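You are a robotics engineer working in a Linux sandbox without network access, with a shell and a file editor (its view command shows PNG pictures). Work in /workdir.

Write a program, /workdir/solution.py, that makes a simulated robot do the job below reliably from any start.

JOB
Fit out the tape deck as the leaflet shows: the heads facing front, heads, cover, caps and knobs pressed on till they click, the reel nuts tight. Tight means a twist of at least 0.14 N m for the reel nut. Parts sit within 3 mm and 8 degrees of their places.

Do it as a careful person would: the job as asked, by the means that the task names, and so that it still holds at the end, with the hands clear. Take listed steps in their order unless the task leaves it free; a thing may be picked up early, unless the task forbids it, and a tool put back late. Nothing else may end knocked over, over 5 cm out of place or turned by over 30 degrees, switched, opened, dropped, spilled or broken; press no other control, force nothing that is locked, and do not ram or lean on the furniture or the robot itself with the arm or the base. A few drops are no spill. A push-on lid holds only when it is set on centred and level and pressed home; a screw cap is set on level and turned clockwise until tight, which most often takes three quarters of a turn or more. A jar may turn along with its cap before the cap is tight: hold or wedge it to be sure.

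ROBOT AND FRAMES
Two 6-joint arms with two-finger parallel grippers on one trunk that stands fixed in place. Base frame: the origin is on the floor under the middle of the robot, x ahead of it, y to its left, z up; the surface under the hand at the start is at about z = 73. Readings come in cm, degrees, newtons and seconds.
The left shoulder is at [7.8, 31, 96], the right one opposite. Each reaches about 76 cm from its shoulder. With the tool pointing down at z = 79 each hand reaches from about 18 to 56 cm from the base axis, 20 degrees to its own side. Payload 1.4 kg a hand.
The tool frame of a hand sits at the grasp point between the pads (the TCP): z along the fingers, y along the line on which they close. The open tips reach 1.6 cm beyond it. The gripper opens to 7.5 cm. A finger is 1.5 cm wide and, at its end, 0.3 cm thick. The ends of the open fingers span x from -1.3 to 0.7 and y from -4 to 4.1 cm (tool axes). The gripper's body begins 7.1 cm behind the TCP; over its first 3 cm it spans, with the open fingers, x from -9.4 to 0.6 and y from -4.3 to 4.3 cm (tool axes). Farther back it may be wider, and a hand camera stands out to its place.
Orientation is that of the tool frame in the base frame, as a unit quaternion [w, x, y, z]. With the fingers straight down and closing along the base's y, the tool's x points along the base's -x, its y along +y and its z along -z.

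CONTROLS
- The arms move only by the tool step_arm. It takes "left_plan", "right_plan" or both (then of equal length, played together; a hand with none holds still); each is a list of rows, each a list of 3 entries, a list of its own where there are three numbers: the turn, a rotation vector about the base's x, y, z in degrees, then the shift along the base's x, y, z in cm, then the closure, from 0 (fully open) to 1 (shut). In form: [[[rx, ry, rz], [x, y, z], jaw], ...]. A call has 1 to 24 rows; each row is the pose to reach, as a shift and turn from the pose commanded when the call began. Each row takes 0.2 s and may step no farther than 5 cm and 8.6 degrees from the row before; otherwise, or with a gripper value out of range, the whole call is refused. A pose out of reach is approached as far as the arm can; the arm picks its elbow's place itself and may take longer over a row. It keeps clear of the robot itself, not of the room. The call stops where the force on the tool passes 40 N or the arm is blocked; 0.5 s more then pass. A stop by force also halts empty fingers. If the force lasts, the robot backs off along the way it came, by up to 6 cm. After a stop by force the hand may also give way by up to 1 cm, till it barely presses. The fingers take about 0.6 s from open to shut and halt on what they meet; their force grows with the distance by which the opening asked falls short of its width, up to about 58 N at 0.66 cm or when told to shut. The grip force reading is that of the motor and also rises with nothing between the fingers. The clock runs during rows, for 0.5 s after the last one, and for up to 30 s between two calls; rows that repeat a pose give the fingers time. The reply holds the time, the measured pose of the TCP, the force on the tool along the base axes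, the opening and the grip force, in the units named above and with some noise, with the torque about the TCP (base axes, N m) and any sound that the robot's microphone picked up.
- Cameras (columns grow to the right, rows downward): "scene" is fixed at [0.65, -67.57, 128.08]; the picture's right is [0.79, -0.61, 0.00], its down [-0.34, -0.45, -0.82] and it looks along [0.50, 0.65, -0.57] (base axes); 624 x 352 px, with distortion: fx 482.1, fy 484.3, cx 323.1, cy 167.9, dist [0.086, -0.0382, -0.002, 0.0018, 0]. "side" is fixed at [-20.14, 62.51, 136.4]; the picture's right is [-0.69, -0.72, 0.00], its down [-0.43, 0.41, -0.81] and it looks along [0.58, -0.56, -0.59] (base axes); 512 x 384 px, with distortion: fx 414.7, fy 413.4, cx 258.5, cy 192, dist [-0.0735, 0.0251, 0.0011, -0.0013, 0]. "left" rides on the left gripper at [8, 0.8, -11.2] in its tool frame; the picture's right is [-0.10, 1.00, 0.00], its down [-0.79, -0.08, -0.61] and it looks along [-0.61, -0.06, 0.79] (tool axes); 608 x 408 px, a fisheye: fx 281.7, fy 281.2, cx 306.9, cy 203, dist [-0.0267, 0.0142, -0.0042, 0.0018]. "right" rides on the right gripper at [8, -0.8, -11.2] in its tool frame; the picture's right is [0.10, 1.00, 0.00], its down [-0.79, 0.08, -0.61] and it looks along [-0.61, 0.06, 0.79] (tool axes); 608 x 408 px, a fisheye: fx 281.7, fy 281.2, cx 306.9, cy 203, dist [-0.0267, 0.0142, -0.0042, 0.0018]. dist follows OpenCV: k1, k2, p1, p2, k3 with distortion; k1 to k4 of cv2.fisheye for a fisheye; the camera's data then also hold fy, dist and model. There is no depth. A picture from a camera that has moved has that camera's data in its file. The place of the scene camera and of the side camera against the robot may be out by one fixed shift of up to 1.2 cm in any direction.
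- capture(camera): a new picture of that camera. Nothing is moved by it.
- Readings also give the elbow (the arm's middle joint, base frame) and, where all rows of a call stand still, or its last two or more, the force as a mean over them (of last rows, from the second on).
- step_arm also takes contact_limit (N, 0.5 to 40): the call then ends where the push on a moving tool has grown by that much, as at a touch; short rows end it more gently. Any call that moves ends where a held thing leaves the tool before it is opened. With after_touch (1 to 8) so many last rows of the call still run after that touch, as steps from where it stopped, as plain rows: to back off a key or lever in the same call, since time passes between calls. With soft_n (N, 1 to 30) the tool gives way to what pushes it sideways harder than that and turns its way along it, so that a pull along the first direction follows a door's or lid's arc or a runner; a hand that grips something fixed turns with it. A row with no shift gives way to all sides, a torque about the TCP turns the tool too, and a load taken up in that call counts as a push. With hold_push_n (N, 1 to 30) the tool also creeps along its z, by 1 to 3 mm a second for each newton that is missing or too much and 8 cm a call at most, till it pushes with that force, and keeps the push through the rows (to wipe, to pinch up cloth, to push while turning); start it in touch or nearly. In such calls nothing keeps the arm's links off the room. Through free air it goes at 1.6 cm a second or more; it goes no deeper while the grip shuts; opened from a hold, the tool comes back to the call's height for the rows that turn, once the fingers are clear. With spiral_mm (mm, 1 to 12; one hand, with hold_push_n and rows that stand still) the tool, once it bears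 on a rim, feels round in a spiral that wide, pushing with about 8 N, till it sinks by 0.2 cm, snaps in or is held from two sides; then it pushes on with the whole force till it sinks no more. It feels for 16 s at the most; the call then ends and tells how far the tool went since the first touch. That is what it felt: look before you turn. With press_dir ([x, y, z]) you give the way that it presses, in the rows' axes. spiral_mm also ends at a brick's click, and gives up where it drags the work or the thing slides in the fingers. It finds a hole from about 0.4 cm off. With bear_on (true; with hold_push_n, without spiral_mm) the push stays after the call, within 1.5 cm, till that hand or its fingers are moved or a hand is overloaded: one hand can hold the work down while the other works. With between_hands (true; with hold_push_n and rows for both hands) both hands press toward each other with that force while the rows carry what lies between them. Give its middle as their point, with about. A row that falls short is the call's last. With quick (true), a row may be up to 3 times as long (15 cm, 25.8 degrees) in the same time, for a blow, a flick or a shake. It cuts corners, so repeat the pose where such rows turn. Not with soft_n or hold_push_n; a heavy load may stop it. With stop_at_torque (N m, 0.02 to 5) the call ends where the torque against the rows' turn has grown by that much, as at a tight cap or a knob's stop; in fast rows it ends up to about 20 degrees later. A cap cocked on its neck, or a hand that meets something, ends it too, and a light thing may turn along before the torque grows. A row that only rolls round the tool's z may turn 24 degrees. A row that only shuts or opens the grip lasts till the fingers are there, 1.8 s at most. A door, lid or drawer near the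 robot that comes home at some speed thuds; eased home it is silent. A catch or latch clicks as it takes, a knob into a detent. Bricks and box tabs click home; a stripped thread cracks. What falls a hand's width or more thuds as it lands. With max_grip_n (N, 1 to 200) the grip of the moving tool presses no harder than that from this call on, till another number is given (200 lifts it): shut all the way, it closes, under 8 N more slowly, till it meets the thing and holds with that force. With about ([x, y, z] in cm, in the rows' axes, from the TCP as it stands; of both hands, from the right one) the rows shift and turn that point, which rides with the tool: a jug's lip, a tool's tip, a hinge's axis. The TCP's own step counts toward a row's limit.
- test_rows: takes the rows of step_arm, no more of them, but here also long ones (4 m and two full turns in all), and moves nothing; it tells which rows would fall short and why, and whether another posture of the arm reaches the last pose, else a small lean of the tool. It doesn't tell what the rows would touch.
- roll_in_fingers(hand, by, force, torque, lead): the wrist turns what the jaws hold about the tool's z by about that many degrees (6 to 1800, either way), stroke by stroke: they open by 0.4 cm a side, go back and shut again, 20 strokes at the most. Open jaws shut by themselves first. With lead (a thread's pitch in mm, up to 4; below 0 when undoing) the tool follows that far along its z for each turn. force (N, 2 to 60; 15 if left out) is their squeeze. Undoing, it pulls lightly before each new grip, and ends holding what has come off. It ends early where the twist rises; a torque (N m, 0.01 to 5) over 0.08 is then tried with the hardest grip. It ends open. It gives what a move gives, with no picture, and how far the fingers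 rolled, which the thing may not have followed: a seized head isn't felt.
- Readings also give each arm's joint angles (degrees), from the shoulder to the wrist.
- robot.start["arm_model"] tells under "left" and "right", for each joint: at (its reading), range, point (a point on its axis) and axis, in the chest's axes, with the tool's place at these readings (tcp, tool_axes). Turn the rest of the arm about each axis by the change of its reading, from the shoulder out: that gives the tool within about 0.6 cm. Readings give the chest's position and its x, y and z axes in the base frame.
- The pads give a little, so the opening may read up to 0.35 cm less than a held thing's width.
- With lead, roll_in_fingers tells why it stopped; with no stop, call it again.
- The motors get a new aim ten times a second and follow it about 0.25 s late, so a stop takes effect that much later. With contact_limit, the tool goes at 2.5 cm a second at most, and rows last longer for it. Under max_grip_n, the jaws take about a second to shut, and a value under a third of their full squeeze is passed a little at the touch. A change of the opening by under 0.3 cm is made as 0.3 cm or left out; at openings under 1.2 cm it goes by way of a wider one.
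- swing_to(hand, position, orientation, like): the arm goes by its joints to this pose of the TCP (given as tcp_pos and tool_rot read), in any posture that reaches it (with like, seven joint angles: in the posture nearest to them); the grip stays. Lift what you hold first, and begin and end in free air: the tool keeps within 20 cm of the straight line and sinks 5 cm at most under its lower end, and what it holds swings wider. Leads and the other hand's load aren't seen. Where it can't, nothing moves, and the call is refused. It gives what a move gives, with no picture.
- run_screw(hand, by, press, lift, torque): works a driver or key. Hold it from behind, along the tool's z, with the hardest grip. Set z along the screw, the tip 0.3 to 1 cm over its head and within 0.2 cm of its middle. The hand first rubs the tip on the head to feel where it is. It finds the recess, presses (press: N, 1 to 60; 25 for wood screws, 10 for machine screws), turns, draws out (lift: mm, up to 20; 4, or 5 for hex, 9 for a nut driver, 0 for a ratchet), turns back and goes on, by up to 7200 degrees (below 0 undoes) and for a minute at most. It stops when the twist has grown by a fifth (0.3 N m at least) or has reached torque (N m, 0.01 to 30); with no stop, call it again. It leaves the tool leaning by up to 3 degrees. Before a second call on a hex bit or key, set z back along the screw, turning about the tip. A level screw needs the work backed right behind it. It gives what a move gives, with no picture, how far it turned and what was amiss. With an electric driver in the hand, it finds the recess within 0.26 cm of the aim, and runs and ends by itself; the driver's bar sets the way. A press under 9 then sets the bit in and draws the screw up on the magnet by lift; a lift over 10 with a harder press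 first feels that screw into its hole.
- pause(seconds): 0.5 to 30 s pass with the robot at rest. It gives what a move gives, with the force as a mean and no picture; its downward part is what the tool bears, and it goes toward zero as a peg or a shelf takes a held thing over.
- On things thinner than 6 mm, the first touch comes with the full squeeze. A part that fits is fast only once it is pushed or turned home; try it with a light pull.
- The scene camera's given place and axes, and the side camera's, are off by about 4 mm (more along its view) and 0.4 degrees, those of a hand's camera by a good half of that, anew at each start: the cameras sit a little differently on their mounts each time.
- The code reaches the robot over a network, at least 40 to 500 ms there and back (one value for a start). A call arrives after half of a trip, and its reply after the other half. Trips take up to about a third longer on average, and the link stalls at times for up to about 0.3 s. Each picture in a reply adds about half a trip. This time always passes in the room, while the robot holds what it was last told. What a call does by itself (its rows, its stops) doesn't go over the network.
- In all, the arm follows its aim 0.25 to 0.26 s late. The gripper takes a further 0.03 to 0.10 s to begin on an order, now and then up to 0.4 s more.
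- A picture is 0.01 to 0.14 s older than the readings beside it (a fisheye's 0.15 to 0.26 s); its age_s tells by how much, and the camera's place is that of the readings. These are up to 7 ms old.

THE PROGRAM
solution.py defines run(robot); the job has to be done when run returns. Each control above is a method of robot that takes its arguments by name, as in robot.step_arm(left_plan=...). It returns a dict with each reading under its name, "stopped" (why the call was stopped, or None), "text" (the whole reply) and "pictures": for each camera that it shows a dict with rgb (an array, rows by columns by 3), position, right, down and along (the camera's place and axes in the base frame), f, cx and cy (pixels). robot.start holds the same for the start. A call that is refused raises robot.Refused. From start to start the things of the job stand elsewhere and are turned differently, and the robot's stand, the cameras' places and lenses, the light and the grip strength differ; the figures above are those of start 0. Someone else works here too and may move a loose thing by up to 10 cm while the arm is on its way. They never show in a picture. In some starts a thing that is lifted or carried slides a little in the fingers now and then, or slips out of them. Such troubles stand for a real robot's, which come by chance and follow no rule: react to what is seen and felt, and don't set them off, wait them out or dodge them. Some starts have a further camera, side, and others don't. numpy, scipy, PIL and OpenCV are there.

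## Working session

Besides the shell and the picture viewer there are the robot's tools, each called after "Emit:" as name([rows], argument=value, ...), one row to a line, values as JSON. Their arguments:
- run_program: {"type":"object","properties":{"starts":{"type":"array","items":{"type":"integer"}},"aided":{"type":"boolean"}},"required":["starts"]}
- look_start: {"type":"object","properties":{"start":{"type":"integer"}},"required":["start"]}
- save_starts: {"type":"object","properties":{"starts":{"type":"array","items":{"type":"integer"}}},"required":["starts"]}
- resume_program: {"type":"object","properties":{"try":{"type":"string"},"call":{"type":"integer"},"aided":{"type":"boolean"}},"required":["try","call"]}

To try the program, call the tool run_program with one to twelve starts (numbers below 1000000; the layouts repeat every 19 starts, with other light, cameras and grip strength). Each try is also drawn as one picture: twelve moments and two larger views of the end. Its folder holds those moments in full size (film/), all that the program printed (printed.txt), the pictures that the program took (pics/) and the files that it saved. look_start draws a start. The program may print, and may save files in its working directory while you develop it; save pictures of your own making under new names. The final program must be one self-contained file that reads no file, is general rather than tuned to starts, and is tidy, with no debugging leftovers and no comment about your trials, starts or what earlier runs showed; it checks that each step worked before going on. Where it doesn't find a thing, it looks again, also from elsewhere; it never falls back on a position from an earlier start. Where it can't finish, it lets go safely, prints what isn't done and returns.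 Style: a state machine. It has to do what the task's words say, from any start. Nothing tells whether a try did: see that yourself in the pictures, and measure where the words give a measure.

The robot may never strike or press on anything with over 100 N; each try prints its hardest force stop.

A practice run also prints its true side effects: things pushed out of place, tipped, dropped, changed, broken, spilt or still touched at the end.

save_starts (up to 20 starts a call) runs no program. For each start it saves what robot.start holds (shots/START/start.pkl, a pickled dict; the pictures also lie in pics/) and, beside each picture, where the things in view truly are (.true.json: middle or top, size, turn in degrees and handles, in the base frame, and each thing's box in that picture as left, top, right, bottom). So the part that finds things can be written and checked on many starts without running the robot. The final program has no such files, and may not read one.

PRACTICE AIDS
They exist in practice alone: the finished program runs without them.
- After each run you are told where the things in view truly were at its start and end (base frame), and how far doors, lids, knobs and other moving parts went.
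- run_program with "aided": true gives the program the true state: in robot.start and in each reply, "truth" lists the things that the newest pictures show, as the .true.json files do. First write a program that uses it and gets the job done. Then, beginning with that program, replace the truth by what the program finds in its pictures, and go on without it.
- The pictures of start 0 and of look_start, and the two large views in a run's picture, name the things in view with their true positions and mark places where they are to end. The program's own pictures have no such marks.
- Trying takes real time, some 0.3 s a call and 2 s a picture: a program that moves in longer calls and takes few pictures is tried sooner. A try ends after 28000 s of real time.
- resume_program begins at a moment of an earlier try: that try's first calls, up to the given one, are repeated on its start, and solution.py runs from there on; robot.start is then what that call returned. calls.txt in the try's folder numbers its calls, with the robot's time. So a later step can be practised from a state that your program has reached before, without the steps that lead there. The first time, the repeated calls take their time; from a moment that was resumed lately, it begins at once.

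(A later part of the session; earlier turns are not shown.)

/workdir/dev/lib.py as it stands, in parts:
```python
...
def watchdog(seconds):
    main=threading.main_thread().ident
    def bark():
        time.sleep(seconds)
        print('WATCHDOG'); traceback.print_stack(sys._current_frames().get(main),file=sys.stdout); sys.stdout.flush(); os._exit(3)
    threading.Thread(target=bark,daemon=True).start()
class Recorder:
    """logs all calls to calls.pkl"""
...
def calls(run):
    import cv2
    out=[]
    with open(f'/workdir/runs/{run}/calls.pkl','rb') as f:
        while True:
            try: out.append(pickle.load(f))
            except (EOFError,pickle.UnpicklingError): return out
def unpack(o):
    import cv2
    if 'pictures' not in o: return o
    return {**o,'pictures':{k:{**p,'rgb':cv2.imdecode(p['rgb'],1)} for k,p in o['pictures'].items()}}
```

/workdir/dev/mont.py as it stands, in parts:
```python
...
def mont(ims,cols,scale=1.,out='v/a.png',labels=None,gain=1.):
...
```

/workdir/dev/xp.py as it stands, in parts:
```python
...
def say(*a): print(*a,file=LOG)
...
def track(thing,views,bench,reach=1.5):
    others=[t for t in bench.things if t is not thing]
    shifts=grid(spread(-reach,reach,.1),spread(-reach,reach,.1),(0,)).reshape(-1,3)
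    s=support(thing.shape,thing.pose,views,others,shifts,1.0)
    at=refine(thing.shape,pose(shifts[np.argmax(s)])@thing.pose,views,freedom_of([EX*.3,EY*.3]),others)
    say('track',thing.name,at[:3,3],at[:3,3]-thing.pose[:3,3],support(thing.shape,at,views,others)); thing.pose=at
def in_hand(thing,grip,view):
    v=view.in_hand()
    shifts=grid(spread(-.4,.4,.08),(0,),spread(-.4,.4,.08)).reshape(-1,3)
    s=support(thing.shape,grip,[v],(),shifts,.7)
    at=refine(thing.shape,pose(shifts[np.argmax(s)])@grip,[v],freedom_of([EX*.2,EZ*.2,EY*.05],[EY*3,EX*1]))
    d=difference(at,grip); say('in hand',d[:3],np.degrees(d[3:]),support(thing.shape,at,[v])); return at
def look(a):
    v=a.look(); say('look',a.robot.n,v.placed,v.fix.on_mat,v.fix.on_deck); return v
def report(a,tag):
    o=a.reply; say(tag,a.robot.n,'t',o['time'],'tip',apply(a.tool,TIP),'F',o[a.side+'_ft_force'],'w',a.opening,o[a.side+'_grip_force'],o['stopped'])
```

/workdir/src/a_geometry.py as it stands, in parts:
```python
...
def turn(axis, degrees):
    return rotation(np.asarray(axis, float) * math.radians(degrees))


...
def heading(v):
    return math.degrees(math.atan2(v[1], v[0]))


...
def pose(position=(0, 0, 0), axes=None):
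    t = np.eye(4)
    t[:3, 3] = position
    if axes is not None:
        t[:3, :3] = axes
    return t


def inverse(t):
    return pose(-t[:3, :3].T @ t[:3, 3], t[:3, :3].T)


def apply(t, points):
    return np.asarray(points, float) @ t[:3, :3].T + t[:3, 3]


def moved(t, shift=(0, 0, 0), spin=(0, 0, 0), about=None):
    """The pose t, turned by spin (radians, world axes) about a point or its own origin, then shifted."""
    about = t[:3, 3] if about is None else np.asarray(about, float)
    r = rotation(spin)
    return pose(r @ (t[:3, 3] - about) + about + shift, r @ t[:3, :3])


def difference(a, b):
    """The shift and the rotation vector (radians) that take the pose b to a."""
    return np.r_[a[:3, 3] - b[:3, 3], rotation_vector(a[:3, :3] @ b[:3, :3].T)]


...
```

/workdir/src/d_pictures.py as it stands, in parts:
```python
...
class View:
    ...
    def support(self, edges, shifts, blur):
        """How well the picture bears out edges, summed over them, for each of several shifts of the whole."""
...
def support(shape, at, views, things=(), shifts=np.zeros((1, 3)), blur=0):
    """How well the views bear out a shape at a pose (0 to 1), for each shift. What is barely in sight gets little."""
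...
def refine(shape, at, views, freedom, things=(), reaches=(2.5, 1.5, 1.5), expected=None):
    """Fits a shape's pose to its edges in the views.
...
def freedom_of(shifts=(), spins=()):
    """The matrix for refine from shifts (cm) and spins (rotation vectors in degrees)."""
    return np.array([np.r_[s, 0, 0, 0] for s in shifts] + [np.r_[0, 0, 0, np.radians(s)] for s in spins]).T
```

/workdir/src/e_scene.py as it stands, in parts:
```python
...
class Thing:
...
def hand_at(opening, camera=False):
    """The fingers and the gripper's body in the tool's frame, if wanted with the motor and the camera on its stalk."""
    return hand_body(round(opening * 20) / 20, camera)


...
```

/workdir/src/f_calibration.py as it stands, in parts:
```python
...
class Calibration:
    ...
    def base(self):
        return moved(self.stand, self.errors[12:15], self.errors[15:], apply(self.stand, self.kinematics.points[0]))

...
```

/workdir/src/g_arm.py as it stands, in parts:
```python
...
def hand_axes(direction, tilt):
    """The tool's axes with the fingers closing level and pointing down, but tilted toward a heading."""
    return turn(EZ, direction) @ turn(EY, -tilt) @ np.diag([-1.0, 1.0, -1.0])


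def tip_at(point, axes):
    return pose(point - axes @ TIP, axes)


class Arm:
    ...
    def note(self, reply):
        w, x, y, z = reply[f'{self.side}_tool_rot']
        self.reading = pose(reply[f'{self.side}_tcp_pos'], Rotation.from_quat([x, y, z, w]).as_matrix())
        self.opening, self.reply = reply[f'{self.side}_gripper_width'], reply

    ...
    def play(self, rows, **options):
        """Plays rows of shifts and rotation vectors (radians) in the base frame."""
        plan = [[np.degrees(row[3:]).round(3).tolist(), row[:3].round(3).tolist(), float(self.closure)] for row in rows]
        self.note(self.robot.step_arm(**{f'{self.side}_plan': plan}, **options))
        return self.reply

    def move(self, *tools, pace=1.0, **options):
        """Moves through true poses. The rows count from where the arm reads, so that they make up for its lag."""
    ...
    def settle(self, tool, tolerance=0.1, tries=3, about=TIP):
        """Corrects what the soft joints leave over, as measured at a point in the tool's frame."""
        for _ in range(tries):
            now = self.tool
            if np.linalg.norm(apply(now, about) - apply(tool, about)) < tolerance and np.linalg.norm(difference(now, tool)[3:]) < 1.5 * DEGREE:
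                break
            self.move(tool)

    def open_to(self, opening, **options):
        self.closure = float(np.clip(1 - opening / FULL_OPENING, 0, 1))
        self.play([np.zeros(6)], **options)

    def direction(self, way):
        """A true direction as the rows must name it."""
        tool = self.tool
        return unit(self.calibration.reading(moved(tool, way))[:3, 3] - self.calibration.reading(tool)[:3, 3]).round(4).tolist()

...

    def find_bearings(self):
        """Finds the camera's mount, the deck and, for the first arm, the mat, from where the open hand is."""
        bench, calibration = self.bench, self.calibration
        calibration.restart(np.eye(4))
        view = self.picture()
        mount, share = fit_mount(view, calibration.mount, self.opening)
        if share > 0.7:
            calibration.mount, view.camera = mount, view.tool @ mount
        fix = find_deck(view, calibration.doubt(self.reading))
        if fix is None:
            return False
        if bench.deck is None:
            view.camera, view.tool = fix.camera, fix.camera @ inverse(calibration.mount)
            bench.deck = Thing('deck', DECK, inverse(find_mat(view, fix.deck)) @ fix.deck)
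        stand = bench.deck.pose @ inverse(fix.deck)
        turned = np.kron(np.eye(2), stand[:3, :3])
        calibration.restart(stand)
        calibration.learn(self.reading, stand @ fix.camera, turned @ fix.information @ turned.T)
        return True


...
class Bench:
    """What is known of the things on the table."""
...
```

```bash
cd /workdir && cat >> dev/xp.py <<'EOF'
def begin(robot,sides):
    bench=Bench(); arms={s:Arm(robot,s,bench) for s in ('left','right')}
    for s in sides:
        a=arms[s]; sg=1 if s=='left' else -1
        a.move(pose((34,sg*14,103),hand_axes(-sg*15,5)))
        say('bearings',s,a.find_bearings(),bench.deck.pose[:3,3],heading(bench.deck.pose[:3,0])); 
        if len(bench.parts)==0: bench.parts=[Thing('reel',REEL,pose((x,8,3.2))) for x in (-35.5,35.5)]
        look(a); park(a)
    return bench,arms
def park(a):
    sg=1 if a.side=='left' else -1
    t=a.tool; a.move(moved(t,(0,0,max(0,17-t[2,3]))),a.calibration.base()@pose((27,sg*38,97),hand_axes(0,0)))
def radial(a,p):
    d=p-apply(a.calibration.base(),a.calibration.kinematics.points[0]); return heading(d),np.linalg.norm(d[:2])
def travel(a,t,z=14):
    s=a.tool; a.move(moved(s,(0,0,max(0,z-apply(s,TIP)[2]))),moved(t,(0,0,max(0,z-apply(t,TIP)[2]))),t)
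def pick(a,thing,tilt,width,h=None,direction=None,force=25):
    bench=a.bench
    h=0.4+0.6*math.sin(math.radians(tilt)) if h is None else h
    R=hand_axes(radial(a,thing.pose[:3,3])[0] if direction is None else direction,tilt)
    g=lambda up:tip_at(thing.pose[:3,3]+(h+up)*EZ,R)
    a.closure=1-min(7.5,width+1.6)/7.5
    travel(a,g(5)); v=look(a); track(thing,[v],bench); a.move(g(2.5)); v2=look(a); track(thing,[v,v2],bench,.3)
    a.move(g(1.2)); report(a,'near'); a.move(g(0),pace=.3); report(a,'down'); say('want',apply(g(0),TIP))
    a.settle(g(0),.15,2); report(a,'settled')
    a.open_to(0,max_grip_n=force); report(a,'shut'); grip=inverse(a.tool)@thing.pose; grip[1,3]=0
    a.move(moved(a.tool,(0,0,3)),pace=.5); report(a,'lift'); return grip
def hover(a,thing,grip,seat,up,round_=True):
    def tool(up):
        t=pose(up*EZ)@seat@inverse(grip)
        if round_: t=moved(t,spin=EZ*math.radians(radial(a,seat[:3,3])[0]-heading(-t[:3,0])),about=seat[:3,3])
        return t
    travel(a,tool(up+1)); v=look(a); grip=in_hand(thing,grip,v); a.move(tool(up)); report(a,'hover')
    a.settle(tool(up),.1,3,grip[:3,3]); v=look(a); grip=in_hand(thing,grip,v)
    at=a.tool@grip; say('part over seat',at[:3,3]-seat[:3,3],'lean',at[:3,2]); return grip
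def insert(a,grip,seat,push=15,spiral=4):
    o=a.play([np.zeros(6)]*2,hold_push_n=push,spiral_mm=spiral,press_dir=a.direction(-EZ)); say(o['text']); report(a,'pushed')
    at=a.tool@grip; say('part over seat',at[:3,3]-seat[:3,3],'lean',at[:3,2])
def release(a,thing,seat,width):
    a.open_to(width+1.0); report(a,'open'); a.move(moved(a.tool,(0,0,4)),pace=.5); v=look(a)
    others=[t for t in a.bench.things if t is not thing]
    at=refine(thing.shape,seat,[v],freedom_of([EZ*.5,EX*.03,EY*.03]),others,(5,3,1.5)); say('seen',at[:3,3]-seat[:3,3],support(thing.shape,at,[v],others)); thing.pose=at
EOF
cat > solution.py <<'EOF'
import sys; sys.path.insert(0,'/workdir/dev')
from xp import *
def run(robot):
    lib.watchdog(900); robot=lib.Recorder(robot)
    bench,arms=begin(robot,['right','left']); a=arms['right']
    for name,shape,xy,seat,top,w,tilt in [('sleeve',SLEEVE,(24.3,-5.7,0),(*CAPSTAN,.4),2.2,1.3,10),('pinch',PINCH_ROLLER,(23.2,8.8,0),(*PINCH_POST,.4),3.2,3,30),
            ('cap',CAP,(22.2,-10.7,0),(*PINCH_POST,2.05),3.2,1.6,30),('table',REEL_TABLE,(28.5,1.5,0),(*SPINDLES[1],.3),4.7,5.4,25),('knob',KNOB,(-33.8,-4.5,0),(*KNOB_POSTS[1],.4),1.5,2.2,30)]:
        if name=='knob': park(a); a=arms['left']
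        say('=====',name); th=Thing(name,shape,pose(xy)); bench.parts.append(th)
        grip=pick(a,th,tilt,w,h=1.0 if name=='table' else None); S=bench.deck.pose@pose(seat); bench.parts.remove(th)
        grip=hover(a,th,grip,S,top-seat[2]+.7); insert(a,grip,S,25 if name in('cap','knob') else 12); release(a,th,S,w); bench.parts.append(th)
    say('===== head'); th=Thing('head',HEAD,pose((-28,-10.7,1.0))); bench.parts.append(th)
    grip=pick(a,th,15,1.4,h=.7,direction=90); S=bench.deck.pose@pose((*SLOTS[1],.8)); bench.parts.remove(th)
    grip=hover(a,th,grip,S,1.4,False); insert(a,grip,S,25); release(a,th,S,1.7)
    park(a)
EOF
```

```text
(no output)
```

Emit:
run_program(starts=[0])

```text
start 0: the program ran to its end; ended at 217 s after 122 calls; force stops 0; side effects: none; picture: runs/010_start0/film.png
truly, at the start (base frame, cm): tape deck middle [44.4, 7.7, 78.7], turned -90.0 degrees; reel table middle [54.4, 31.2, 74.7], turned -90.0 degrees; full tape reel middle [52.4, 43.2, 77.7], turned -90.0 degrees; reel table middle [45.9, -20.8, 74.7], turned 85.0 degrees; empty tape reel middle [52.4, -27.8, 77.7], turned -90.0 degrees; guide roller middle [47.4, 35.3, 74.7], turned 56.0 degrees; guide roller middle [27.7, -22.9, 74.2], turned -114.0 degrees; pinch roller middle [53.2, -15.5, 74.7], turned 0.0 degrees; capstan sleeve middle [38.7, -16.6, 75.0], turned 85.0 degrees; reel nut middle [46.9, 30.5, 74.7], turned -90.0 degrees; reel nut middle [46.9, -15.1, 74.7], turned -90.0 degrees; roller cap middle [39.9, 35.7, 74.7], turned -90.0 degrees; roller cap middle [33.7, -14.5, 74.7], turned -90.0 degrees; roller cap middle [33.7, -20.3, 74.7], turned -90.0 degrees; control knob middle [39.9, 41.5, 74.7], turned -90.0 degrees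; control knob middle [39.9, 47.3, 74.7], turned -90.0 degrees
truly, at the end (base frame, cm): tape deck middle [44.4, 7.7, 78.7], turned -90.0 degrees; reel table middle [54.4, 31.2, 74.7], turned -90.0 degrees; full tape reel middle [52.4, 43.2, 77.7], turned -90.0 degrees; reel table middle [49.4, -0.8, 80.0], turned 103.0 degrees; empty tape reel middle [52.5, -27.9, 77.7], turned -91.0 degrees; guide roller middle [47.4, 35.3, 74.7], turned 56.0 degrees; guide roller middle [27.7, -22.9, 74.2], turned -114.0 degrees; pinch roller middle [37.3, -1.7, 80.1], turned 26.0 degrees; capstan sleeve middle [39.8, -1.7, 80.4], turned 108.0 degrees; reel nut middle [46.9, 30.5, 74.7], turned -90.0 degrees; reel nut middle [46.9, -15.1, 74.7], turned -90.0 degrees; roller cap middle [39.9, 35.7, 74.7], turned -90.0 degrees; roller cap middle [37.2, -1.7, 81.7], turned -78.0 degrees; roller cap middle [33.7, -20.3, 74.7], turned -90.0 degrees; control knob middle [34.2, 17.2, 80.2], turned -129.0 degrees; control knob middle [39.9, 47.3, 74.7], turned -90.0 degrees
```

```bash
cd /workdir; cut -c1-420 runs/010_start0/log.txt
```

```text
bearings right True [0. 0. 5.] 0.2000089989154428
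look 3 True [104 139] [281 291]
bearings left True [ 0.03 -0.02  5.  ] 0.06282292141441898
look 7 True [100 100] [333 339]
===== sleeve
look 10 True [157 183] [251 256]
track sleeve [24.3  -5.71  0.  ] [-0.   -0.01  0.  ] [0.59]
look 12 True [161 193] [217 236]
track sleeve [24.29 -5.7   0.  ] [-0.01  0.    0.  ] [0.67]
near 13 t 17.7 tip [24.37 -5.81  1.58] F [0.8, -0.6, 1.9] w 2.9 0.0 None
down 14 t 18.7 tip [24.23 -5.78  0.45] F [1.1, -0.6, 1.4] w 2.9 0.1 None
want [24.29 -5.7   0.5 ]
settled 14 t 18.7 tip [24.23 -5.78  0.45] F [1.1, -0.6, 1.4] w 2.9 0.1 None
shut 15 t 20.9 tip [24.32 -5.69  0.35] F [0.1, 0.7, -0.4] w 1.22 21.1 None
lift 16 t 22.1 tip [24.27 -5.93  3.17] F [2.4, 0.6, -2.4] w 1.22 21.1 None
look 18 True [170 170] [269 275]
in hand [-0.13  0.   -0.03] [-0.03 -1.54 -0.  ] [0.49]
hover 19 t 26.3 tip [ 9.58 -4.58  8.17] F [-4.9, -3.4, -0.7] w 1.22 20.9 None
look 23 True [174 175] [253 262]
in hand [-0.11  0.01  0.15] [-0.07 -0.32 -0.  ] [0.48]
part over seat [-0.05  0.22  2.35] lean [ 0. -0.  1.]
time: 48.9
left_tcp_pos: [26.4, 37.77, 97.03]
left_tool_rot: [-0.015, -0.012, 1.0, -0.005]
left_ft_force: [-0.1, 1.0, 0.0]
left_mean force: [0.05, 0.07, 0.19]
left_wrist_torque: [0.03, 0.04, 0.02]
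left_gripper_width: 7.5
left_grip_force: 0.1
left_joint angles: [-17.7, -0.9, 0.0, 108.0, 74.7, 89.9, -16.3]
left_elbow: [7.51, 30.51, 122.39]
right_tcp_pos: [39.65, -2.14, 81.05]
right_tool_rot: [0.048, -0.322, 0.945, 0.037]
right_ft_force: [-6.1, -2.3, 9.7]
right_mean force: [-1.2, -0.13, 9.21]
right_wrist_torque: [0.09, -0.08, 0.01]
right_gripper_width: 1.22
right_grip_force: 21.3
right_joint angles: [38.7, 47.6, 0.0, 75.7, 50.1, 87.8, 1.2]
right_elbow: [22.81, -16.61, 113.79]
right joints allow a turn about the tool's z of: [120.0, -120.0]
the right tool went since the first touch: [0.03, 0.0, -0.03]
chest position: [-0.01, 0.01, 95.99]
chest axes: [[1.0, 0.0, 0.0002], [0.0, 1.0, 0.0], [-0.0002, 0.0, 1.0]]
pushed 24 t 48.9 tip [ 9.72 -4.51  5.54] F [-6.1, -2.3, 9.7] w 1.22 21.3 None
part over seat [ 0.11  0.26 -0.3 ] lean [0.01 0.02 1.  ]
open 25 t 51.0 tip [ 9.57 -4.58  5.67] F [-0.3, -0.7, -0.6] w 2.31 0.0 None
look 27 True [172 172] [258 263]
seen [ 0.    0.   -0.04] [0.52]
===== pinch
look 29 True [38 39] [109 118]
track pinch [23.2   8.78  0.  ] [-0.   -0.02  0.  ] [0.77]
look 31 True [29 30] [88 99]
track pinch [23.21  8.77  0.  ] [ 0.01 -0.01  0.  ] [0.79]
near 32 t 58.3 tip [22.96  8.68  1.72] F [-5.6, -2.1, 1.9] w 4.62 0.0 None
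down 33 t 59.3 tip [23.07  8.93  0.73] F [-1.3, -1.0, 2.7] w 4.62 0.0 None
want [23.21  8.77  0.7 ]
settled 35 t 61.2 tip [23.12  8.82  0.67] F [2.7, 1.0, 0.3] w 4.62 0.1 None
shut 36 t 63.2 tip [23.28  8.7   0.59] F [-0.6, 0.6, -0.1] w 2.86 22.9 None
lift 37 t 64.4 tip [23.24  8.7   3.27] F [-0.3, 0.2, -3.7] w 2.86 23.6 None
look 39 True [101 101] [288 299]
in hand [-0.1  -0.    0.01] [0.04 0.99 0.  ] [0.61]
hover 40 t 68.8 tip [ 9.58 -7.09  9.59] F [-0.2, -0.7, 1.8] w 2.86 22.9 None
look 44 True [103 103] [266 287]
in hand [ 0.04 -0.   -0.06] [0.01 0.32 0.  ] [0.63]
part over seat [-0.05 -0.07  3.51] lean [-0.  0.  1.]
time: 91.9
left_tcp_pos: [26.41, 37.77, 97.02]
left_tool_rot: [-0.015, -0.012, 1.0, -0.005]
left_ft_force: [0.3, 1.0, 0.7]
left_mean force: [0.05, 0.02, 0.09]
left_wrist_torque: [0.06, -0.01, 0.06]
left_gripper_width: 7.5
left_grip_force: 0.1
left_joint angles: [-17.7, -0.9, 0.0, 108.0, 74.6, 89.9, -16.3]
left_elbow: [7.51, 30.51, 122.39]
right_tcp_pos: [36.4, -2.18, 80.81]
right_tool_rot: [0.267, -0.33, 0.899, 0.108]
right_ft_force: [0.6, -0.9, 9.3]
right_mean force: [-1.85, -2.36, 9.19]
right_wrist_torque: [0.0, 0.02, 0.03]
right_gripper_width: 2.86
right_grip_force: 23.1
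right_joint angles: [42.2, 24.1, 0.0, 121.5, 0.9, 90.0, 1.9]
right_elbow: [15.5, -21.4, 120.1]
right joints allow a turn about the tool's z of: [120.0, -120.0]
the right tool went since the first touch: [0.04, -0.01, -0.1]
chest position: [-0.01, 0.01, 95.99]
chest axes: [[1.0, 0.0, 0.0002], [0.0, 1.0, 0.0], [-0.0002, 0.0, 1.0]]
pushed 45 t 91.9 tip [ 9.41 -7.34  5.7 ] F [0.6, -0.9, 9.3] w 2.86 23.1 None
part over seat [-0.13 -0.02 -0.21] lean [ 0.03 -0.05  1.  ]
open 46 t 93.1 tip [ 9.68 -7.54  5.41] F [0.9, -0.1, 5.5] w 3.95 0.1 None
look 48 True [106 106] [249 264]
seen [ 0.  0. -0.] [0.65]
===== cap
look 50 True [116 150] [218 241]
track cap [ 22.2  -10.68   0.  ] [-0.    0.02  0.  ] [0.6]
look 52 True [111 163] [184 221]
track cap [ 22.18 -10.66   0.  ] [-0.02  0.02  0.  ] [0.67]
near 53 t 100.6 tip [ 22.16 -10.75   1.78] F [-0.7, 0.1, 2.8] w 3.21 0.1 None
down 54 t 101.6 tip [ 22.29 -10.59   0.77] F [-0.8, 0.3, 2.8] w 3.21 0.2 None
want [ 22.18 -10.66   0.7 ]
settled 55 t 102.6 tip [ 22.24 -10.62   0.62] F [-2.9, -1.7, 2.3] w 3.21 0.1 None
shut 56 t 104.5 tip [ 22.2  -10.54   0.6 ] F [-2.2, -0.4, 0.7] w 1.51 23.1 None
lift 57 t 105.7 tip [ 22.24 -10.57   3.51] F [0.5, 1.3, -3.2] w 1.51 23.3 None
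look 59 True [101 101] [293 298]
in hand [-0.39 -0.    0.39] [-0.04  1.44  0.  ] [0.52]
hover 60 t 109.5 tip [ 9.76 -7.62  9.44] F [3.6, 3.6, -0.5] w 1.51 23.3 None
look 64 True [103 103] [282 295]
in hand [-0.1   0.    0.14] [-0.    0.78 -0.  ] [0.48]
part over seat [-0.11  0.18  1.85] lean [-0.01  0.01  1.  ]
time: 120.0
left_tcp_pos: [26.4, 37.78, 97.02]
left_tool_rot: [-0.015, -0.012, 1.0, -0.005]
left_ft_force: [-0.6, 0.8, 0.4]
left_mean force: [0.08, -0.02, 0.11]
left_wrist_torque: [-0.05, 0.04, -0.02]
left_gripper_width: 7.5
left_grip_force: 0.1
left_joint angles: [-17.7, -0.9, 0.0, 108.0, 74.6, 89.9, -16.3]
left_elbow: [7.51, 30.51, 122.39]
right_tcp_pos: [36.65, -2.06, 82.48]
right_tool_rot: [0.28, -0.329, 0.894, 0.118]
right_ft_force: [-5.0, -4.9, 4.2]
right_mean force: [-0.83, -1.31, 9.3]
right_wrist_torque: [0.08, -0.09, -0.02]
right_gripper_width: 1.51
right_grip_force: 22.6
right_joint angles: [41.9, 21.4, 0.0, 121.6, 1.7, 89.4, 1.8]
right_elbow: [14.69, -22.2, 120.59]
right joints allow a turn about the tool's z of: [120.0, -120.0]
the right tool went since the first touch: [0.37, 0.37, -1.23]
chest position: [-0.01, 0.01, 95.99]
chest axes: [[1.0, 0.0, 0.0001], [0.0, 1.0, 0.0], [-0.0001, 0.0, 1.0]]
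heard: snap
stopped in row 2 (right hand): it sank and bears again, or is held from two sides; the commanded pose is now the measured one
pushed 65 t 120.0 tip [ 9.29 -7.08  7.4 ] F [-5.0, -4.9, 4.2] w 1.51 22.6 stopped in row 2 (right hand): it sank and bears again, or is held from two sides; the commanded pose is now the measured one
part over seat [-0.58  0.64 -0.39] lean [ 0.04 -0.05  1.  ]
open 66 t 122.0 tip [ 9.24 -6.98  7.52] F [-0.3, -1.0, 0.4] w 2.6 0.1 None
look 68 True [100 100] [289 308]
seen [0.01 0.01 0.  ] [0.44]
===== table
look 70 True [47 63] [117 134]
track table [28.47  1.48  0.  ] [-0.03 -0.02  0.  ] [0.65]
look 72 True [49 70] [ 87 109]
track table [28.48  1.47  0.  ] [ 0.   -0.01  0.  ] [0.67]
near 73 t 129.7 tip [28.41  1.31  2.03] F [-1.2, 0.9, 1.8] w 6.97 0.0 None
down 74 t 130.7 tip [28.44  1.39  0.97] F [-0.4, -0.1, 2.7] w 6.97 0.0 None
want [28.48  1.47  1.  ]
settled 74 t 130.7 tip [28.44  1.39  0.97] F [-0.4, -0.1, 2.7] w 6.97 0.0 None
shut 75 t 132.9 tip [28.48  1.55  0.96] F [1.1, 1.4, 0.8] w 4.98 23.0 None
lift 76 t 134.1 tip [28.42  1.64  3.77] F [0.3, 1.1, -2.7] w 4.98 22.1 None
look 78 True [63 63] [244 275]
in hand [-0.13  0.    0.13] [-0.09 -0.35  0.  ] [0.65]
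hover 79 t 138.5 tip [ 8.62  4.88 11.36] F [-2.9, -1.9, 1.0] w 4.98 22.7 None
look 80 True [61 61] [230 266]
in hand [-0.02  0.    0.03] [-0.06 -0.18 -0.  ] [0.64]
part over seat [0.1  0.05 5.03] lean [-0. -0.  1.]
time: 144.2
left_tcp_pos: [26.4, 37.78, 97.02]
left_tool_rot: [-0.015, -0.012, 1.0, -0.005]
left_ft_force: [0.3, 0.3, -0.5]
left_mean force: [0.1, 0.01, 0.0]
left_wrist_torque: [0.0, -0.04, 0.01]
left_gripper_width: 7.5
left_grip_force: 0.2
left_joint angles: [-17.7, -0.9, 0.0, 108.1, 74.6, 89.9, -16.3]
left_elbow: [7.51, 30.51, 122.39]
right_tcp_pos: [48.91, -1.02, 81.41]
right_tool_rot: [0.204, -0.271, 0.938, 0.07]
right_ft_force: [-1.0, -1.1, 3.2]
right_mean force: [0.07, -0.14, 5.7]
right_wrist_torque: [-0.02, 0.02, -0.02]
right_gripper_width: 4.94
right_grip_force: 20.9
right_joint angles: [33.7, 48.7, 0.0, 74.4, 32.0, 89.5, 1.7]
right_elbow: [24.19, -17.9, 113.39]
right joints allow a turn about the tool's z of: [120.0, -120.0]
the right tool went since the first touch: [0.07, 0.18, -4.44]
chest position: [-0.0, 0.01, 95.99]
chest axes: [[1.0, 0.0, 0.0], [0.0, 1.0, 0.0], [0.0, 0.0, 1.0]]
stopped in row 2 (right hand): it sank and bears again, or is held from two sides; the commanded pose is now the measured one
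pushed 81 t 144.2 tip [8.52 5.04 6.2 ] F [-1.0, -1.1, 3.2] w 4.94 20.9 stopped in row 2 (right hand): it sank and bears again, or is held from two sides; the commanded pose is now the measured one
part over seat [-0.09  0.16 -0.14] lean [ 0.01 -0.02  1.  ]
open 82 t 145.4 tip [8.63 4.94 6.02] F [2.0, 1.4, 0.6] w 6.45 0.0 None
look 84 True [53 54] [239 259]
seen [ 0.    0.02 -0.05] [0.67]
===== knob
look 87 True [65 96] [81 91]
track knob [-33.75  -4.56   0.  ] [ 0.05 -0.06  0.  ] [0.66]
look 89 True [60 88] [77 83]
track knob [-33.74  -4.54   0.  ] [0.01 0.02 0.  ] [0.72]
near 90 t 156.8 tip [-33.72  -4.53   2.11] F [-1.5, 0.5, 2.1] w 3.8 0.0 None
down 91 t 158.0 tip [-33.69  -4.6    0.73] F [0.3, 0.1, 2.8] w 3.8 0.1 None
want [-33.74  -4.54   0.7 ]
settled 91 t 158.0 tip [-33.69  -4.6    0.73] F [0.3, 0.1, 2.8] w 3.8 0.1 None
shut 92 t 159.8 tip [-33.71  -4.52   0.69] F [0.2, 0.1, -0.5] w 2.1 23.0 None
lift 93 t 161.0 tip [-33.65  -4.46   3.53] F [0.5, 0.8, -3.0] w 2.1 21.8 None
look 95 True [ 97 109] [263 275]
in hand [-0.18 -0.    0.13] [0.03 0.1  0.  ] [0.5]
hover 96 t 165.5 tip [ -9.68 -10.42   7.98] F [0.3, -1.8, 2.2] w 2.1 22.2 None
look 99 True [100 114] [254 261]
in hand [ 0.02 -0.01 -0.03] [0.04 0.08 0.  ] [0.44]
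part over seat [-0.1   0.01  1.76] lean [0. 0. 1.]
time: 171.9
left_tcp_pos: [33.68, 17.53, 80.33]
left_tool_rot: [0.256, 0.159, 0.952, -0.06]
left_ft_force: [-4.0, 1.7, 2.6]
left_mean force: [-2.77, 1.34, 10.43]
left_wrist_torque: [-0.06, -0.15, -0.02]
left_gripper_width: 2.1
left_grip_force: 23.1
left_joint angles: [23.9, 7.1, 0.0, 145.3, -2.9, 90.6, 4.7]
left_elbow: [10.8, 27.89, 122.22]
right_tcp_pos: [26.66, -37.43, 97.45]
right_tool_rot: [-0.001, 0.012, 1.0, 0.002]
right_ft_force: [0.8, -0.4, 0.5]
right_mean force: [0.85, -0.03, -0.44]
right_wrist_torque: [0.0, 0.03, -0.02]
right_gripper_width: 6.45
right_grip_force: 0.0
right_joint angles: [-16.8, -2.1, 0.0, 107.9, 74.4, 89.8, -15.4]
right_elbow: [6.99, -30.29, 122.4]
left joints allow a turn about the tool's z of: [130.0, -120.0]
the left tool went since the first touch: [0.11, -0.06, -0.54]
chest position: [-0.01, 0.01, 95.99]
chest axes: [[1.0, 0.0, 0.0001], [0.0, 1.0, 0.0], [-0.0001, 0.0, 1.0]]
heard: snap
stopped in row 2 (left hand): it sank and bears again, or is held from two sides; the commanded pose is now the measured one
pushed 100 t 171.9 tip [ -9.47 -10.03   5.64] F [-4.0, 1.7, 2.6] w 2.1 23.1 stopped in row 2 (left hand): it sank and bears again, or is held from two sides; the commanded pose is now the measured one
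part over seat [ 0.13  0.37 -0.44] lean [-0.01 -0.04  1.  ]
open 101 t 173.1 tip [ -9.49 -10.04   5.6 ] F [-2.0, 1.7, 1.0] w 3.19 0.0 None
look 103 True [ 94 108] [263 273]
seen [ 0.   -0.   -0.01] [0.39]
===== head
look 105 True [142 156] [227 245]
track head [-28.16 -12.06   1.  ] [-0.16 -1.36  0.  ] [0.23]
look 107 True [139 151] [190 211]
track head [-28.   -11.92   1.  ] [0.16 0.14 0.  ] [0.21]
near 108 t 180.1 tip [-28.11 -11.96   2.83] F [-0.1, -0.7, 1.3] w 2.9 0.0 None
down 109 t 181.1 tip [-28.01 -12.02   1.71] F [0.5, -0.4, 3.2] w 2.9 0.1 None
want [-28.   -11.92   1.7 ]
settled 109 t 181.1 tip [-28.01 -12.02   1.71] F [0.5, -0.4, 3.2] w 2.9 0.1 None
shut 110 t 183.2 tip [-27.92 -11.97   1.67] F [0.5, 0.2, -0.2] w 0.0 31.8 None
lift 111 t 184.4 tip [-27.9  -11.93   4.41] F [-0.4, 0.1, -3.1] w 0.0 31.5 None
look 113 False [117 139] [175 318]
in hand [-0.44  0.   -0.43] [ 0.    0.06 -0.  ] [0.05]
hover 114 t 189.5 tip [-0.06 -5.47  7.29] F [-1.9, 1.7, 2.9] w 0.0 31.8 None
look 117 False [109 133] [172 310]
in hand [0.37 0.   0.23] [ 0.01 -0.03  0.  ] [-0.06]
part over seat [-0.02 -0.31  1.12] lean [0. 0. 1.]
time: 210.8
left_tcp_pos: [38.67, 8.07, 81.23]
left_tool_rot: [0.108, -0.036, 0.993, 0.011]
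left_ft_force: [-0.2, -0.1, 11.5]
left_mean force: [-1.59, 0.74, 9.72]
left_wrist_torque: [0.01, 0.06, 0.03]
left_gripper_width: 0.0
left_grip_force: 31.9
left_joint angles: [33.5, 34.0, 0.0, 98.7, 38.0, 98.2, 37.0]
left_elbow: [20.03, 20.7, 117.9]
right_tcp_pos: [26.65, -37.43, 97.45]
right_tool_rot: [-0.002, 0.012, 1.0, 0.002]
right_ft_force: [-0.9, 0.0, 0.6]
right_mean force: [0.05, -0.01, -0.04]
right_wrist_torque: [0.04, 0.02, 0.02]
right_gripper_width: 6.45
right_grip_force: 0.1
right_joint angles: [-16.8, -2.1, 0.0, 107.9, 74.4, 89.8, -15.4]
right_elbow: [6.99, -30.29, 122.4]
left joints allow a turn about the tool's z of: [160.0, -80.0]
the left tool went since the first touch: [0.02, -0.01, -0.01]
chest position: [-0.01, 0.01, 95.99]
chest axes: [[1.0, 0.0, 0.0002], [0.0, 1.0, 0.0], [-0.0002, 0.0, 1.0]]
pushed 118 t 210.8 tip [-0.16 -5.54  6.09] F [-0.2, -0.1, 11.5] w 0.0 31.9 None
part over seat [-0.17 -0.3  -0.17] lean [0.01 0.02 1.  ]
open 119 t 212.0 tip [-0.97 -5.74  6.15] F [0.1, 2.1, 12.6] w 2.67 0.1 None
look 121 False [115 138] [172 315]
seen [-0.    0.    0.06] [0.03]
```

View /workdir/runs/010_start0/film.png

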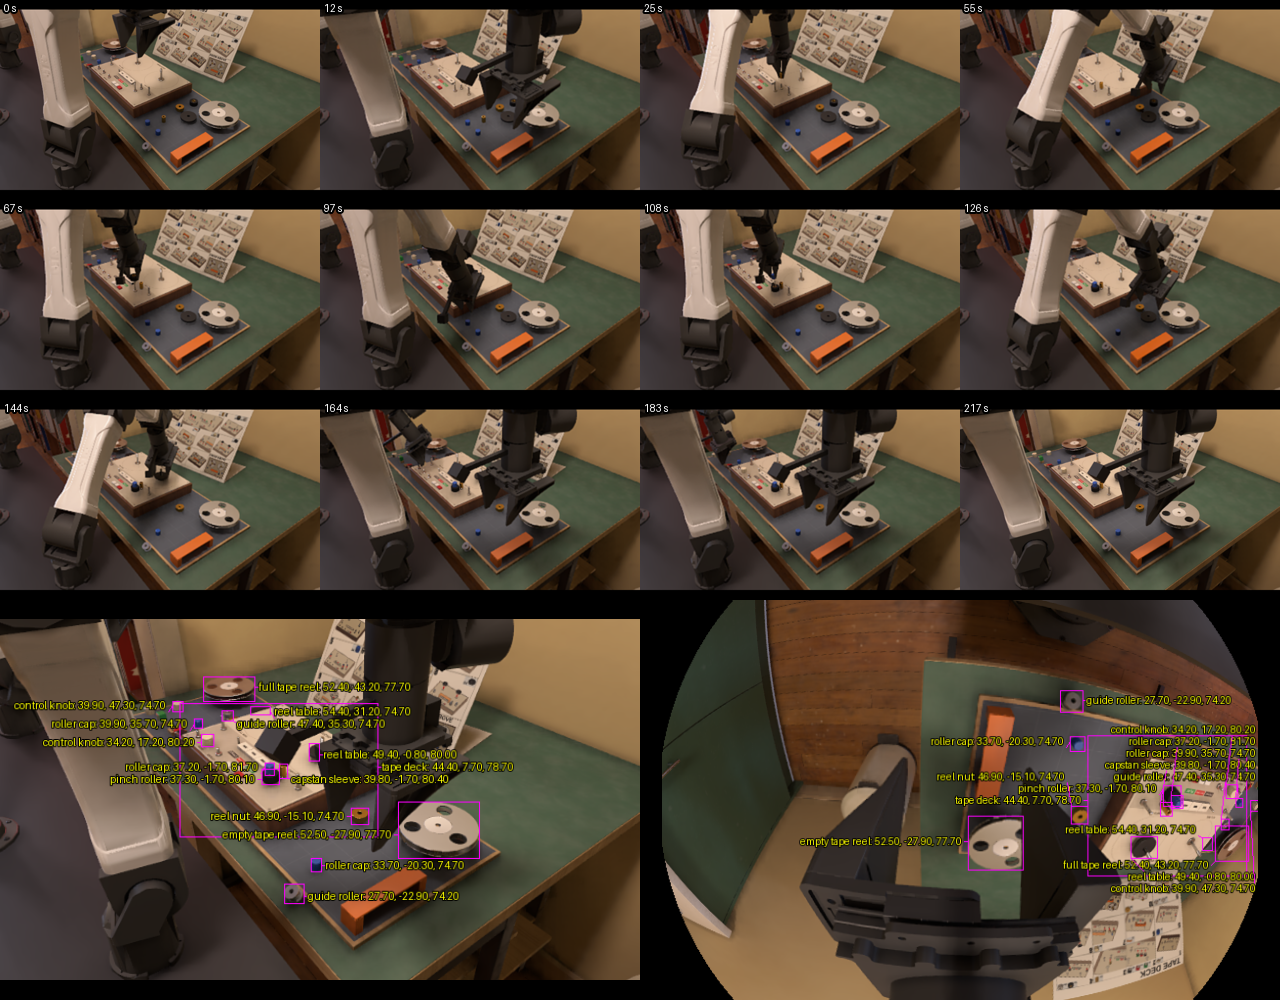

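```bash
cd /workdir
cat > dev/dbg.py <<'EOF'
import sys; sys.path.insert(0,'/workdir/dev')
from lib import *; from mont import mont
c=calls('010_start0')
ims=[unpack(c[k][2])['pictures'] for k in (105,107,64,99)]
mont([list(p.values())[0]['rgb'][::-1,::-1,::-1][100:] for p in ims],2,1.4)
print([k for k in c[65][2]]); print(c[65][2].get('heard'))
EOF
python dev/dbg.py
```

```text
['stopped', 'text', 'time', 'left_tcp_pos', 'left_tool_rot', 'left_ft_force', 'left_mean force', 'left_wrist_torque', 'left_gripper_width', 'left_grip_force', 'left_joint angles', 'left_elbow', 'right_tcp_pos', 'right_tool_rot', 'right_ft_force', 'right_mean force', 'right_wrist_torque', 'right_gripper_width', 'right_grip_force', 'right_joint angles', 'right_elbow', "right joints allow a turn about the tool's z of", 'the right tool went since the first touch', 'chest position', 'chest axes', 'heard', 'stopped in row 2 (right hand)', 'pictures']
snap
```

View /workdir/v/a.png

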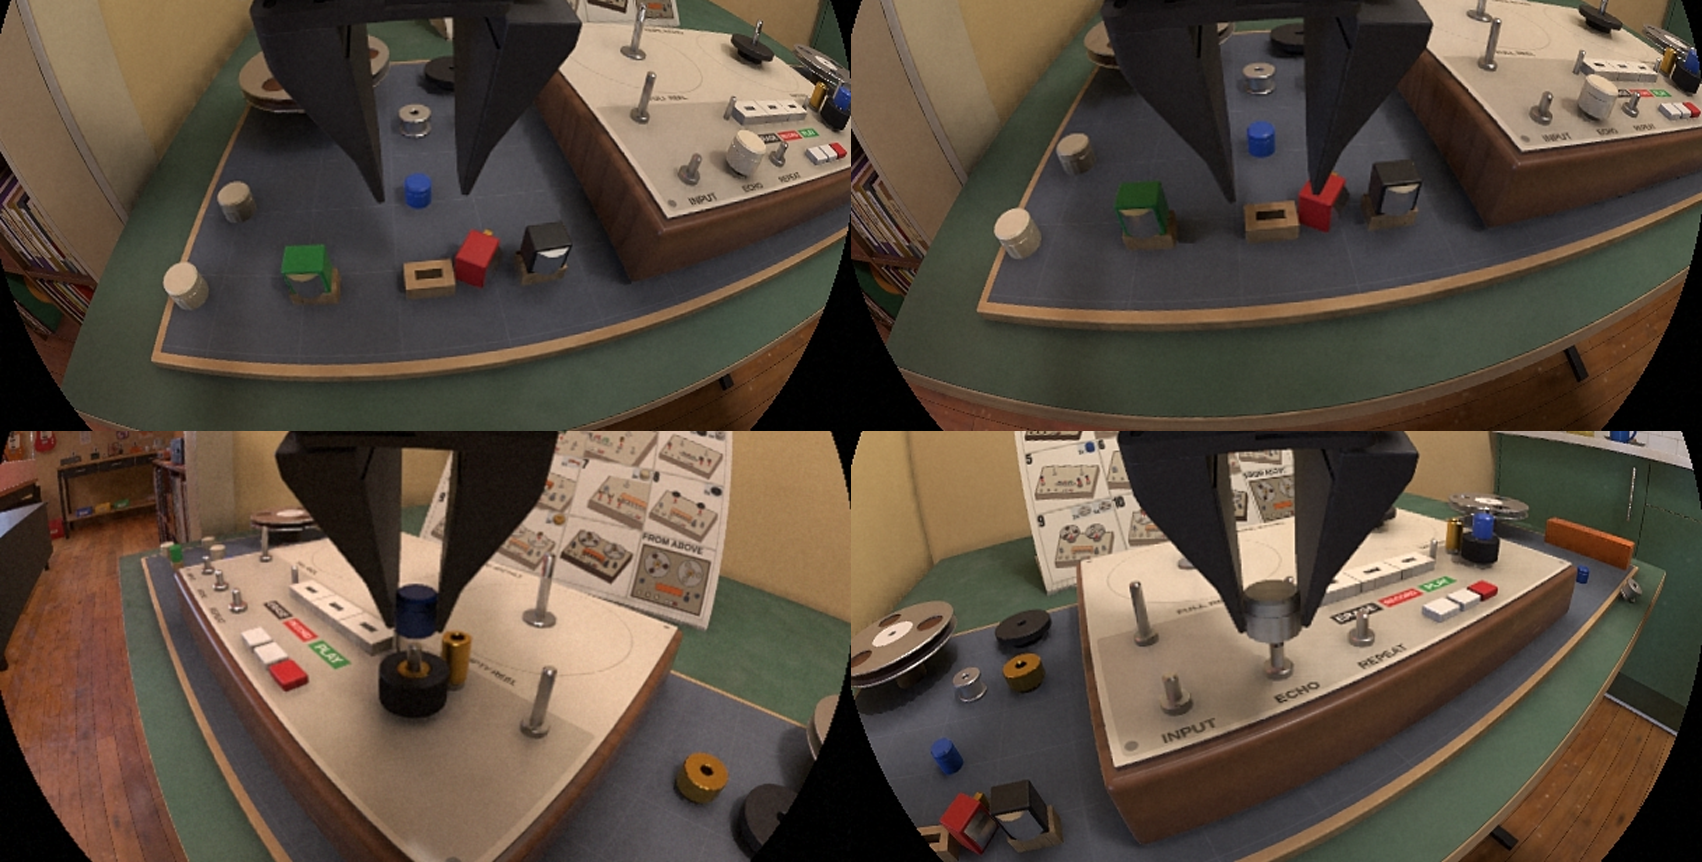

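```bash
cd /workdir && cat >> dev/xp.py <<'EOF'
def brief(o): return {k:v for k,v in o.items() if 'heard' in k or 'went' in k or 'stopped' in k or 'reach' in k or 'roll' in k or 'twist' in k}
def lower(a,grip,seat,top,press=None):
    """contact-limited descent, spiral only if it stays on the post"""
    at=a.tool@grip; goal=moved(a.tool,seat[:3,3]-at[:3,3]); goal[2,3]-=.5
    a.move(goal,pace=.25,contact_limit=6); report(a,'lowered'); at=a.tool@grip; say(brief(a.reply),'part over seat',at[:3,3]-seat[:3,3])
    if at[2,3]-seat[2,3]>top-.3:
        o=a.play([np.zeros(6)]*2,hold_push_n=press or 10,spiral_mm=5,press_dir=a.direction(-EZ)); report(a,'spiral'); at=a.tool@grip; say(brief(o),'part over seat',at[:3,3]-seat[:3,3])
    elif press:
        a.move(moved(a.tool,(0,0,-2.5)),pace=.15,contact_limit=press); report(a,'pressed'); at=a.tool@grip; say(brief(a.reply),'part over seat',at[:3,3]-seat[:3,3])
def level_axes(direction,down,side):
    z=turn(EZ,direction)@turn(EY,down)@EX; x=turn(EZ,direction)@EY*(1 if side=='right' else -1); return np.c_[x,np.cross(z,x),z]
def do_reel(a,b,bench,reel,k):
    sg=1 if a.side=='right' else -1
    def at(centre,direction,down,back=0,up=0): 
        return pose(centre+EZ*(.6+up)-(5.4+back)*(turn(EZ,direction)@EX),level_axes(direction,down,a.side))
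    c=reel.pose[:3,3]; others=[t for t in bench.things if t is not reel]
    a.closure=1-3.0/7.5
    s=a.tool; a.move(moved(s,(0,0,max(0,18-s[2,3]))),at(c,90,25,4,12),at(c,90,6,4,8)); report(a,'high'); say(a.reply[a.side+'_joint angles']); v=look(a); track(reel,[v],bench,.5); c=reel.pose[:3,3]
    a.move(at(c,90,6,4,.6),pace=.5,contact_limit=10); report(a,'low'); v=look(a)
    seen=refine(REEL,reel.pose,[v],freedom_of([EX*.2,EY*.2,EZ*.3]),others); say('reel seen',seen[:3,3]-c,support(REEL,seen,[v],others))
    a.settle(at(c,90,6,3,.3),.1,2); a.move(at(c,90,6,0,.3),pace=.3,contact_limit=8); report(a,'in'); say('want',apply(at(c,90,6,0,.3),TIP))
    t0=a.tool; a.open_to(0,max_grip_n=12); report(a,'shut')
    a.move(at(c,90,0,0,1.6),pace=.3,max_grip_n=200); report(a,'lifted'); a.move(at(c,90,0,0,9)); report(a,'up'); bench.parts.remove(reel)
    grip=inverse(pose((*t0[:2,3],c[2]+.6),level_axes(heading(t0[:3,2]),0,a.side)))@reel.pose
    S=bench.deck.pose@pose((*SPINDLES[k],1.9)); d=90+sg*72
    def over(up): 
        R=level_axes(d,0,a.side); return pose(S[:3,3]+up*EZ-R@grip[:3,3],R)
    mid=moved(over(7),(sg*6,-3,0))
    a.move(mid,over(4.3)); report(a,'over'); say(a.reply[a.side+'_joint angles'],brief(a.reply)); v=look(a); a.settle(over(3.8),.1,2,grip[:3,3]); v=look(a)
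    own=a.tool@grip; say('own estimate',own[:3,3]-S[:3,3],own[:3,2])
    g2=refine(REEL,grip,[v.in_hand()],freedom_of([EX*.3,EZ*.3,EY*.05],[EX*2,EZ*2])); e=a.tool@g2; say('own picture',e[:3,3]-S[:3,3],e[:3,2],support(REEL,g2,[v.in_hand()]))
    b.closure=0; b.move(tip_at(S[:3,3]+(-sg*8,-9,14),hand_axes(90-sg*35,10))); w=look(b)
    seen=refine(REEL,own,[w],freedom_of([EX*.4,EY*.4,EZ*.3],[EX*2,EY*2]),[Thing('h',hand_at(1.2),a.tool)],(8,5,3,1.5,1.5)); say('observer',seen[:3,3]-S[:3,3],seen[:3,2],support(REEL,seen,[w]))
    grip=inverse(a.tool)@seen; a.settle(over(3.5),.1,2,grip[:3,3]); say('now',(a.tool@grip)[:3,3]-S[:3,3])
    lower(a,grip,pose(.3*EZ)@S,2.5); look(b)
    a.open_to(2.0); report(a,'open'); t=a.tool; a.move(moved(t,-4*t[:3,2]),pace=.3); report(a,'back'); a.move(moved(a.tool,(0,0,10)))
    w=look(b); seen=refine(REEL,S,[w],freedom_of([EX*.03,EY*.03,EZ*.5],[EX*2,EY*2]),[],(5,3,1.5)); say('reel ends',seen[:3,3]-S[:3,3],seen[:3,2],support(REEL,seen,[w])); reel.pose=seen; bench.parts.append(reel); park(b)
def nut_height(a,nut,S):
    v=look(a); at=refine(NUT,nut.pose,[v],freedom_of([EZ*.5,EX*.03,EY*.03],[EX*2,EY*2]),[],(5,3,1.5)); say('nut seen',at[:3,3]-S[:3,3],at[:3,2],support(NUT,at,[v])); nut.pose=at
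def torque(a): return a.reply[a.side+'_wrist_torque']
EOF
cat > solution.py <<'EOF'
import sys,os; sys.path.insert(0,'/workdir/dev')
from xp import *
def simple(a,name,shape,xy,seat,top,w,tilt,h=None,press=None,keep=False):
    bench=a.bench; say('=====',name); th=Thing(name,shape,pose(xy)); bench.parts.append(th)
    grip=pick(a,th,tilt,w,h=h); S=bench.deck.pose@pose(seat); bench.parts.remove(th)
    grip=hover(a,th,grip,S,top-seat[2]+.7); lower(a,grip,S,top-seat[2],press)
    if keep: th.pose=a.tool@grip; return th,S,grip
    release(a,th,S,w); bench.parts.append(th)
def run(robot):
    lib.watchdog(1500); robot=lib.Recorder(robot); n=int(os.getcwd().split('start')[-1])//19
    bench,arms=begin(robot,['right','left']); L,R=arms['left'],arms['right']
    if n==0:
        simple(R,'table',REEL_TABLE,(28.5,1.5,0),(*SPINDLES[1],.3),4.7,5.4,25,1.0); do_reel(R,L,bench,bench.parts[1],1)
        a=R; nut,S,grip=simple(a,'nut',NUT,(22.8,2.5,0),(*SPINDLES[1],3.1),4.7,2.9,35,1.1,keep=True)
        a.open_to(4.2); nut_height(a,nut,S); d0=radial(a,S[:3,3])[0]
        for k in range(9):
            at=lambda d:tip_at(np.r_[S[:2,3],nut.pose[2,3]+1.0],hand_axes(d0+d,35))
            a.move(*[at(d) for d in np.linspace(0 if k==0 else -35,35,10)[1:]]); a.settle(at(35),.15,2); a.open_to(0,max_grip_n=15); say('before',torque(a)); t=a.tool
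            a.move(*[moved(t,(0,0,-.001*d),-EZ*d*DEGREE,S[:3,3]) for d in np.arange(7,71,7)],stop_at_torque=.2); report(a,'turned'); say(np.degrees(difference(a.tool,t)[3:]),torque(a),brief(a.reply))
            a.open_to(4.2); nut_height(a,nut,S)
        a.move(moved(a.tool,(0,0,5)))
    if n==1:
        simple(L,'table',REEL_TABLE,(-23.5,10,0),(*SPINDLES[0],.3),4.7,5.4,15,1.0); do_reel(L,R,bench,bench.parts[0],0)
        a=L; nut,S,grip=simple(a,'nut',NUT,(-22.8,2.5,0),(*SPINDLES[0],3.1),4.7,2.9,0,.9,keep=True)
        a.open_to(4.2); nut_height(a,nut,S)
        for k in range(5):
            a.note(robot.roll_in_fingers(hand='left',by=180,force=15,torque=.2,lead=1.0)); report(a,'rolled'); say([l for l in a.reply['text'].split('\n') if not l.startswith(('left_','right_','chest'))],torque(a)); a.closure=1-a.opening/7.5; nut_height(a,nut,S)
        a.move(moved(a.tool,(0,0,5)))
    if n==2:
        a=L
        for x,k,tilt in ((-33.8,2,15),(-22.2,0,45)):
            say('===== head'); th=Thing('head',HEAD,pose((x,-10.7,1.0))); bench.parts.append(th)
            grip=pick(a,th,tilt,1.6,h=.8,direction=90); S=bench.deck.pose@pose((*SLOTS[k],.8)); bench.parts.remove(th)
            grip=hover(a,th,grip,S,1.4,False); lower(a,grip,S,.65,25); release(a,th,S,1.7)
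        park(a); a=R
        say('===== cover'); th=Thing('cover',COVER,pose((40.2,-7.5,0),turn(EZ,90))); bench.parts.append(th)
        a.closure=.2; g=lambda up:tip_at(apply(th.pose,(3,0,1.6+up)),hand_axes(heading(th.pose[:3,0]),0))
        travel(a,g(6)); v=look(a); track(th,[v],bench); a.move(g(2)); a.move(g(0),pace=.3); report(a,'down'); a.open_to(0,max_grip_n=25); report(a,'shut'); grip=inverse(a.tool)@th.pose; a.move(moved(a.tool,(0,0,3))); bench.parts.remove(th)
        S=bench.deck.pose@pose((0,-5.2,0)); grip=hover(a,th,grip,S,3.3,False); lower(a,grip,S,1.8,25); release(a,th,S,3.4)
    if n==3:
        a=R; D=bench.deck.pose; a.closure=.9
        for tilt,y in ((65,12.5),(75,14)):
            t=lambda z:tip_at(apply(D,(-1,y,z)),hand_axes(90,tilt)); a.move(t(14),t(10)); look(a); a.move(t(.6),pace=.2,contact_limit=6); report(a,'camera test'); say(inverse(D)@a.tool); a.move(t(14))
        a.closure=1-1.2/7.5
        for y in (0,-6):
            t=lambda z:pose(apply(D,(-0.5,y+9,z)),level_axes(90,0,'right')); a.move(t(14),t(10)); look(a); a.move(t(2),pace=.2,contact_limit=6); report(a,'rail test'); say(inverse(D)@a.tool); a.move(t(14))
EOF
```

```text
(no output)
```

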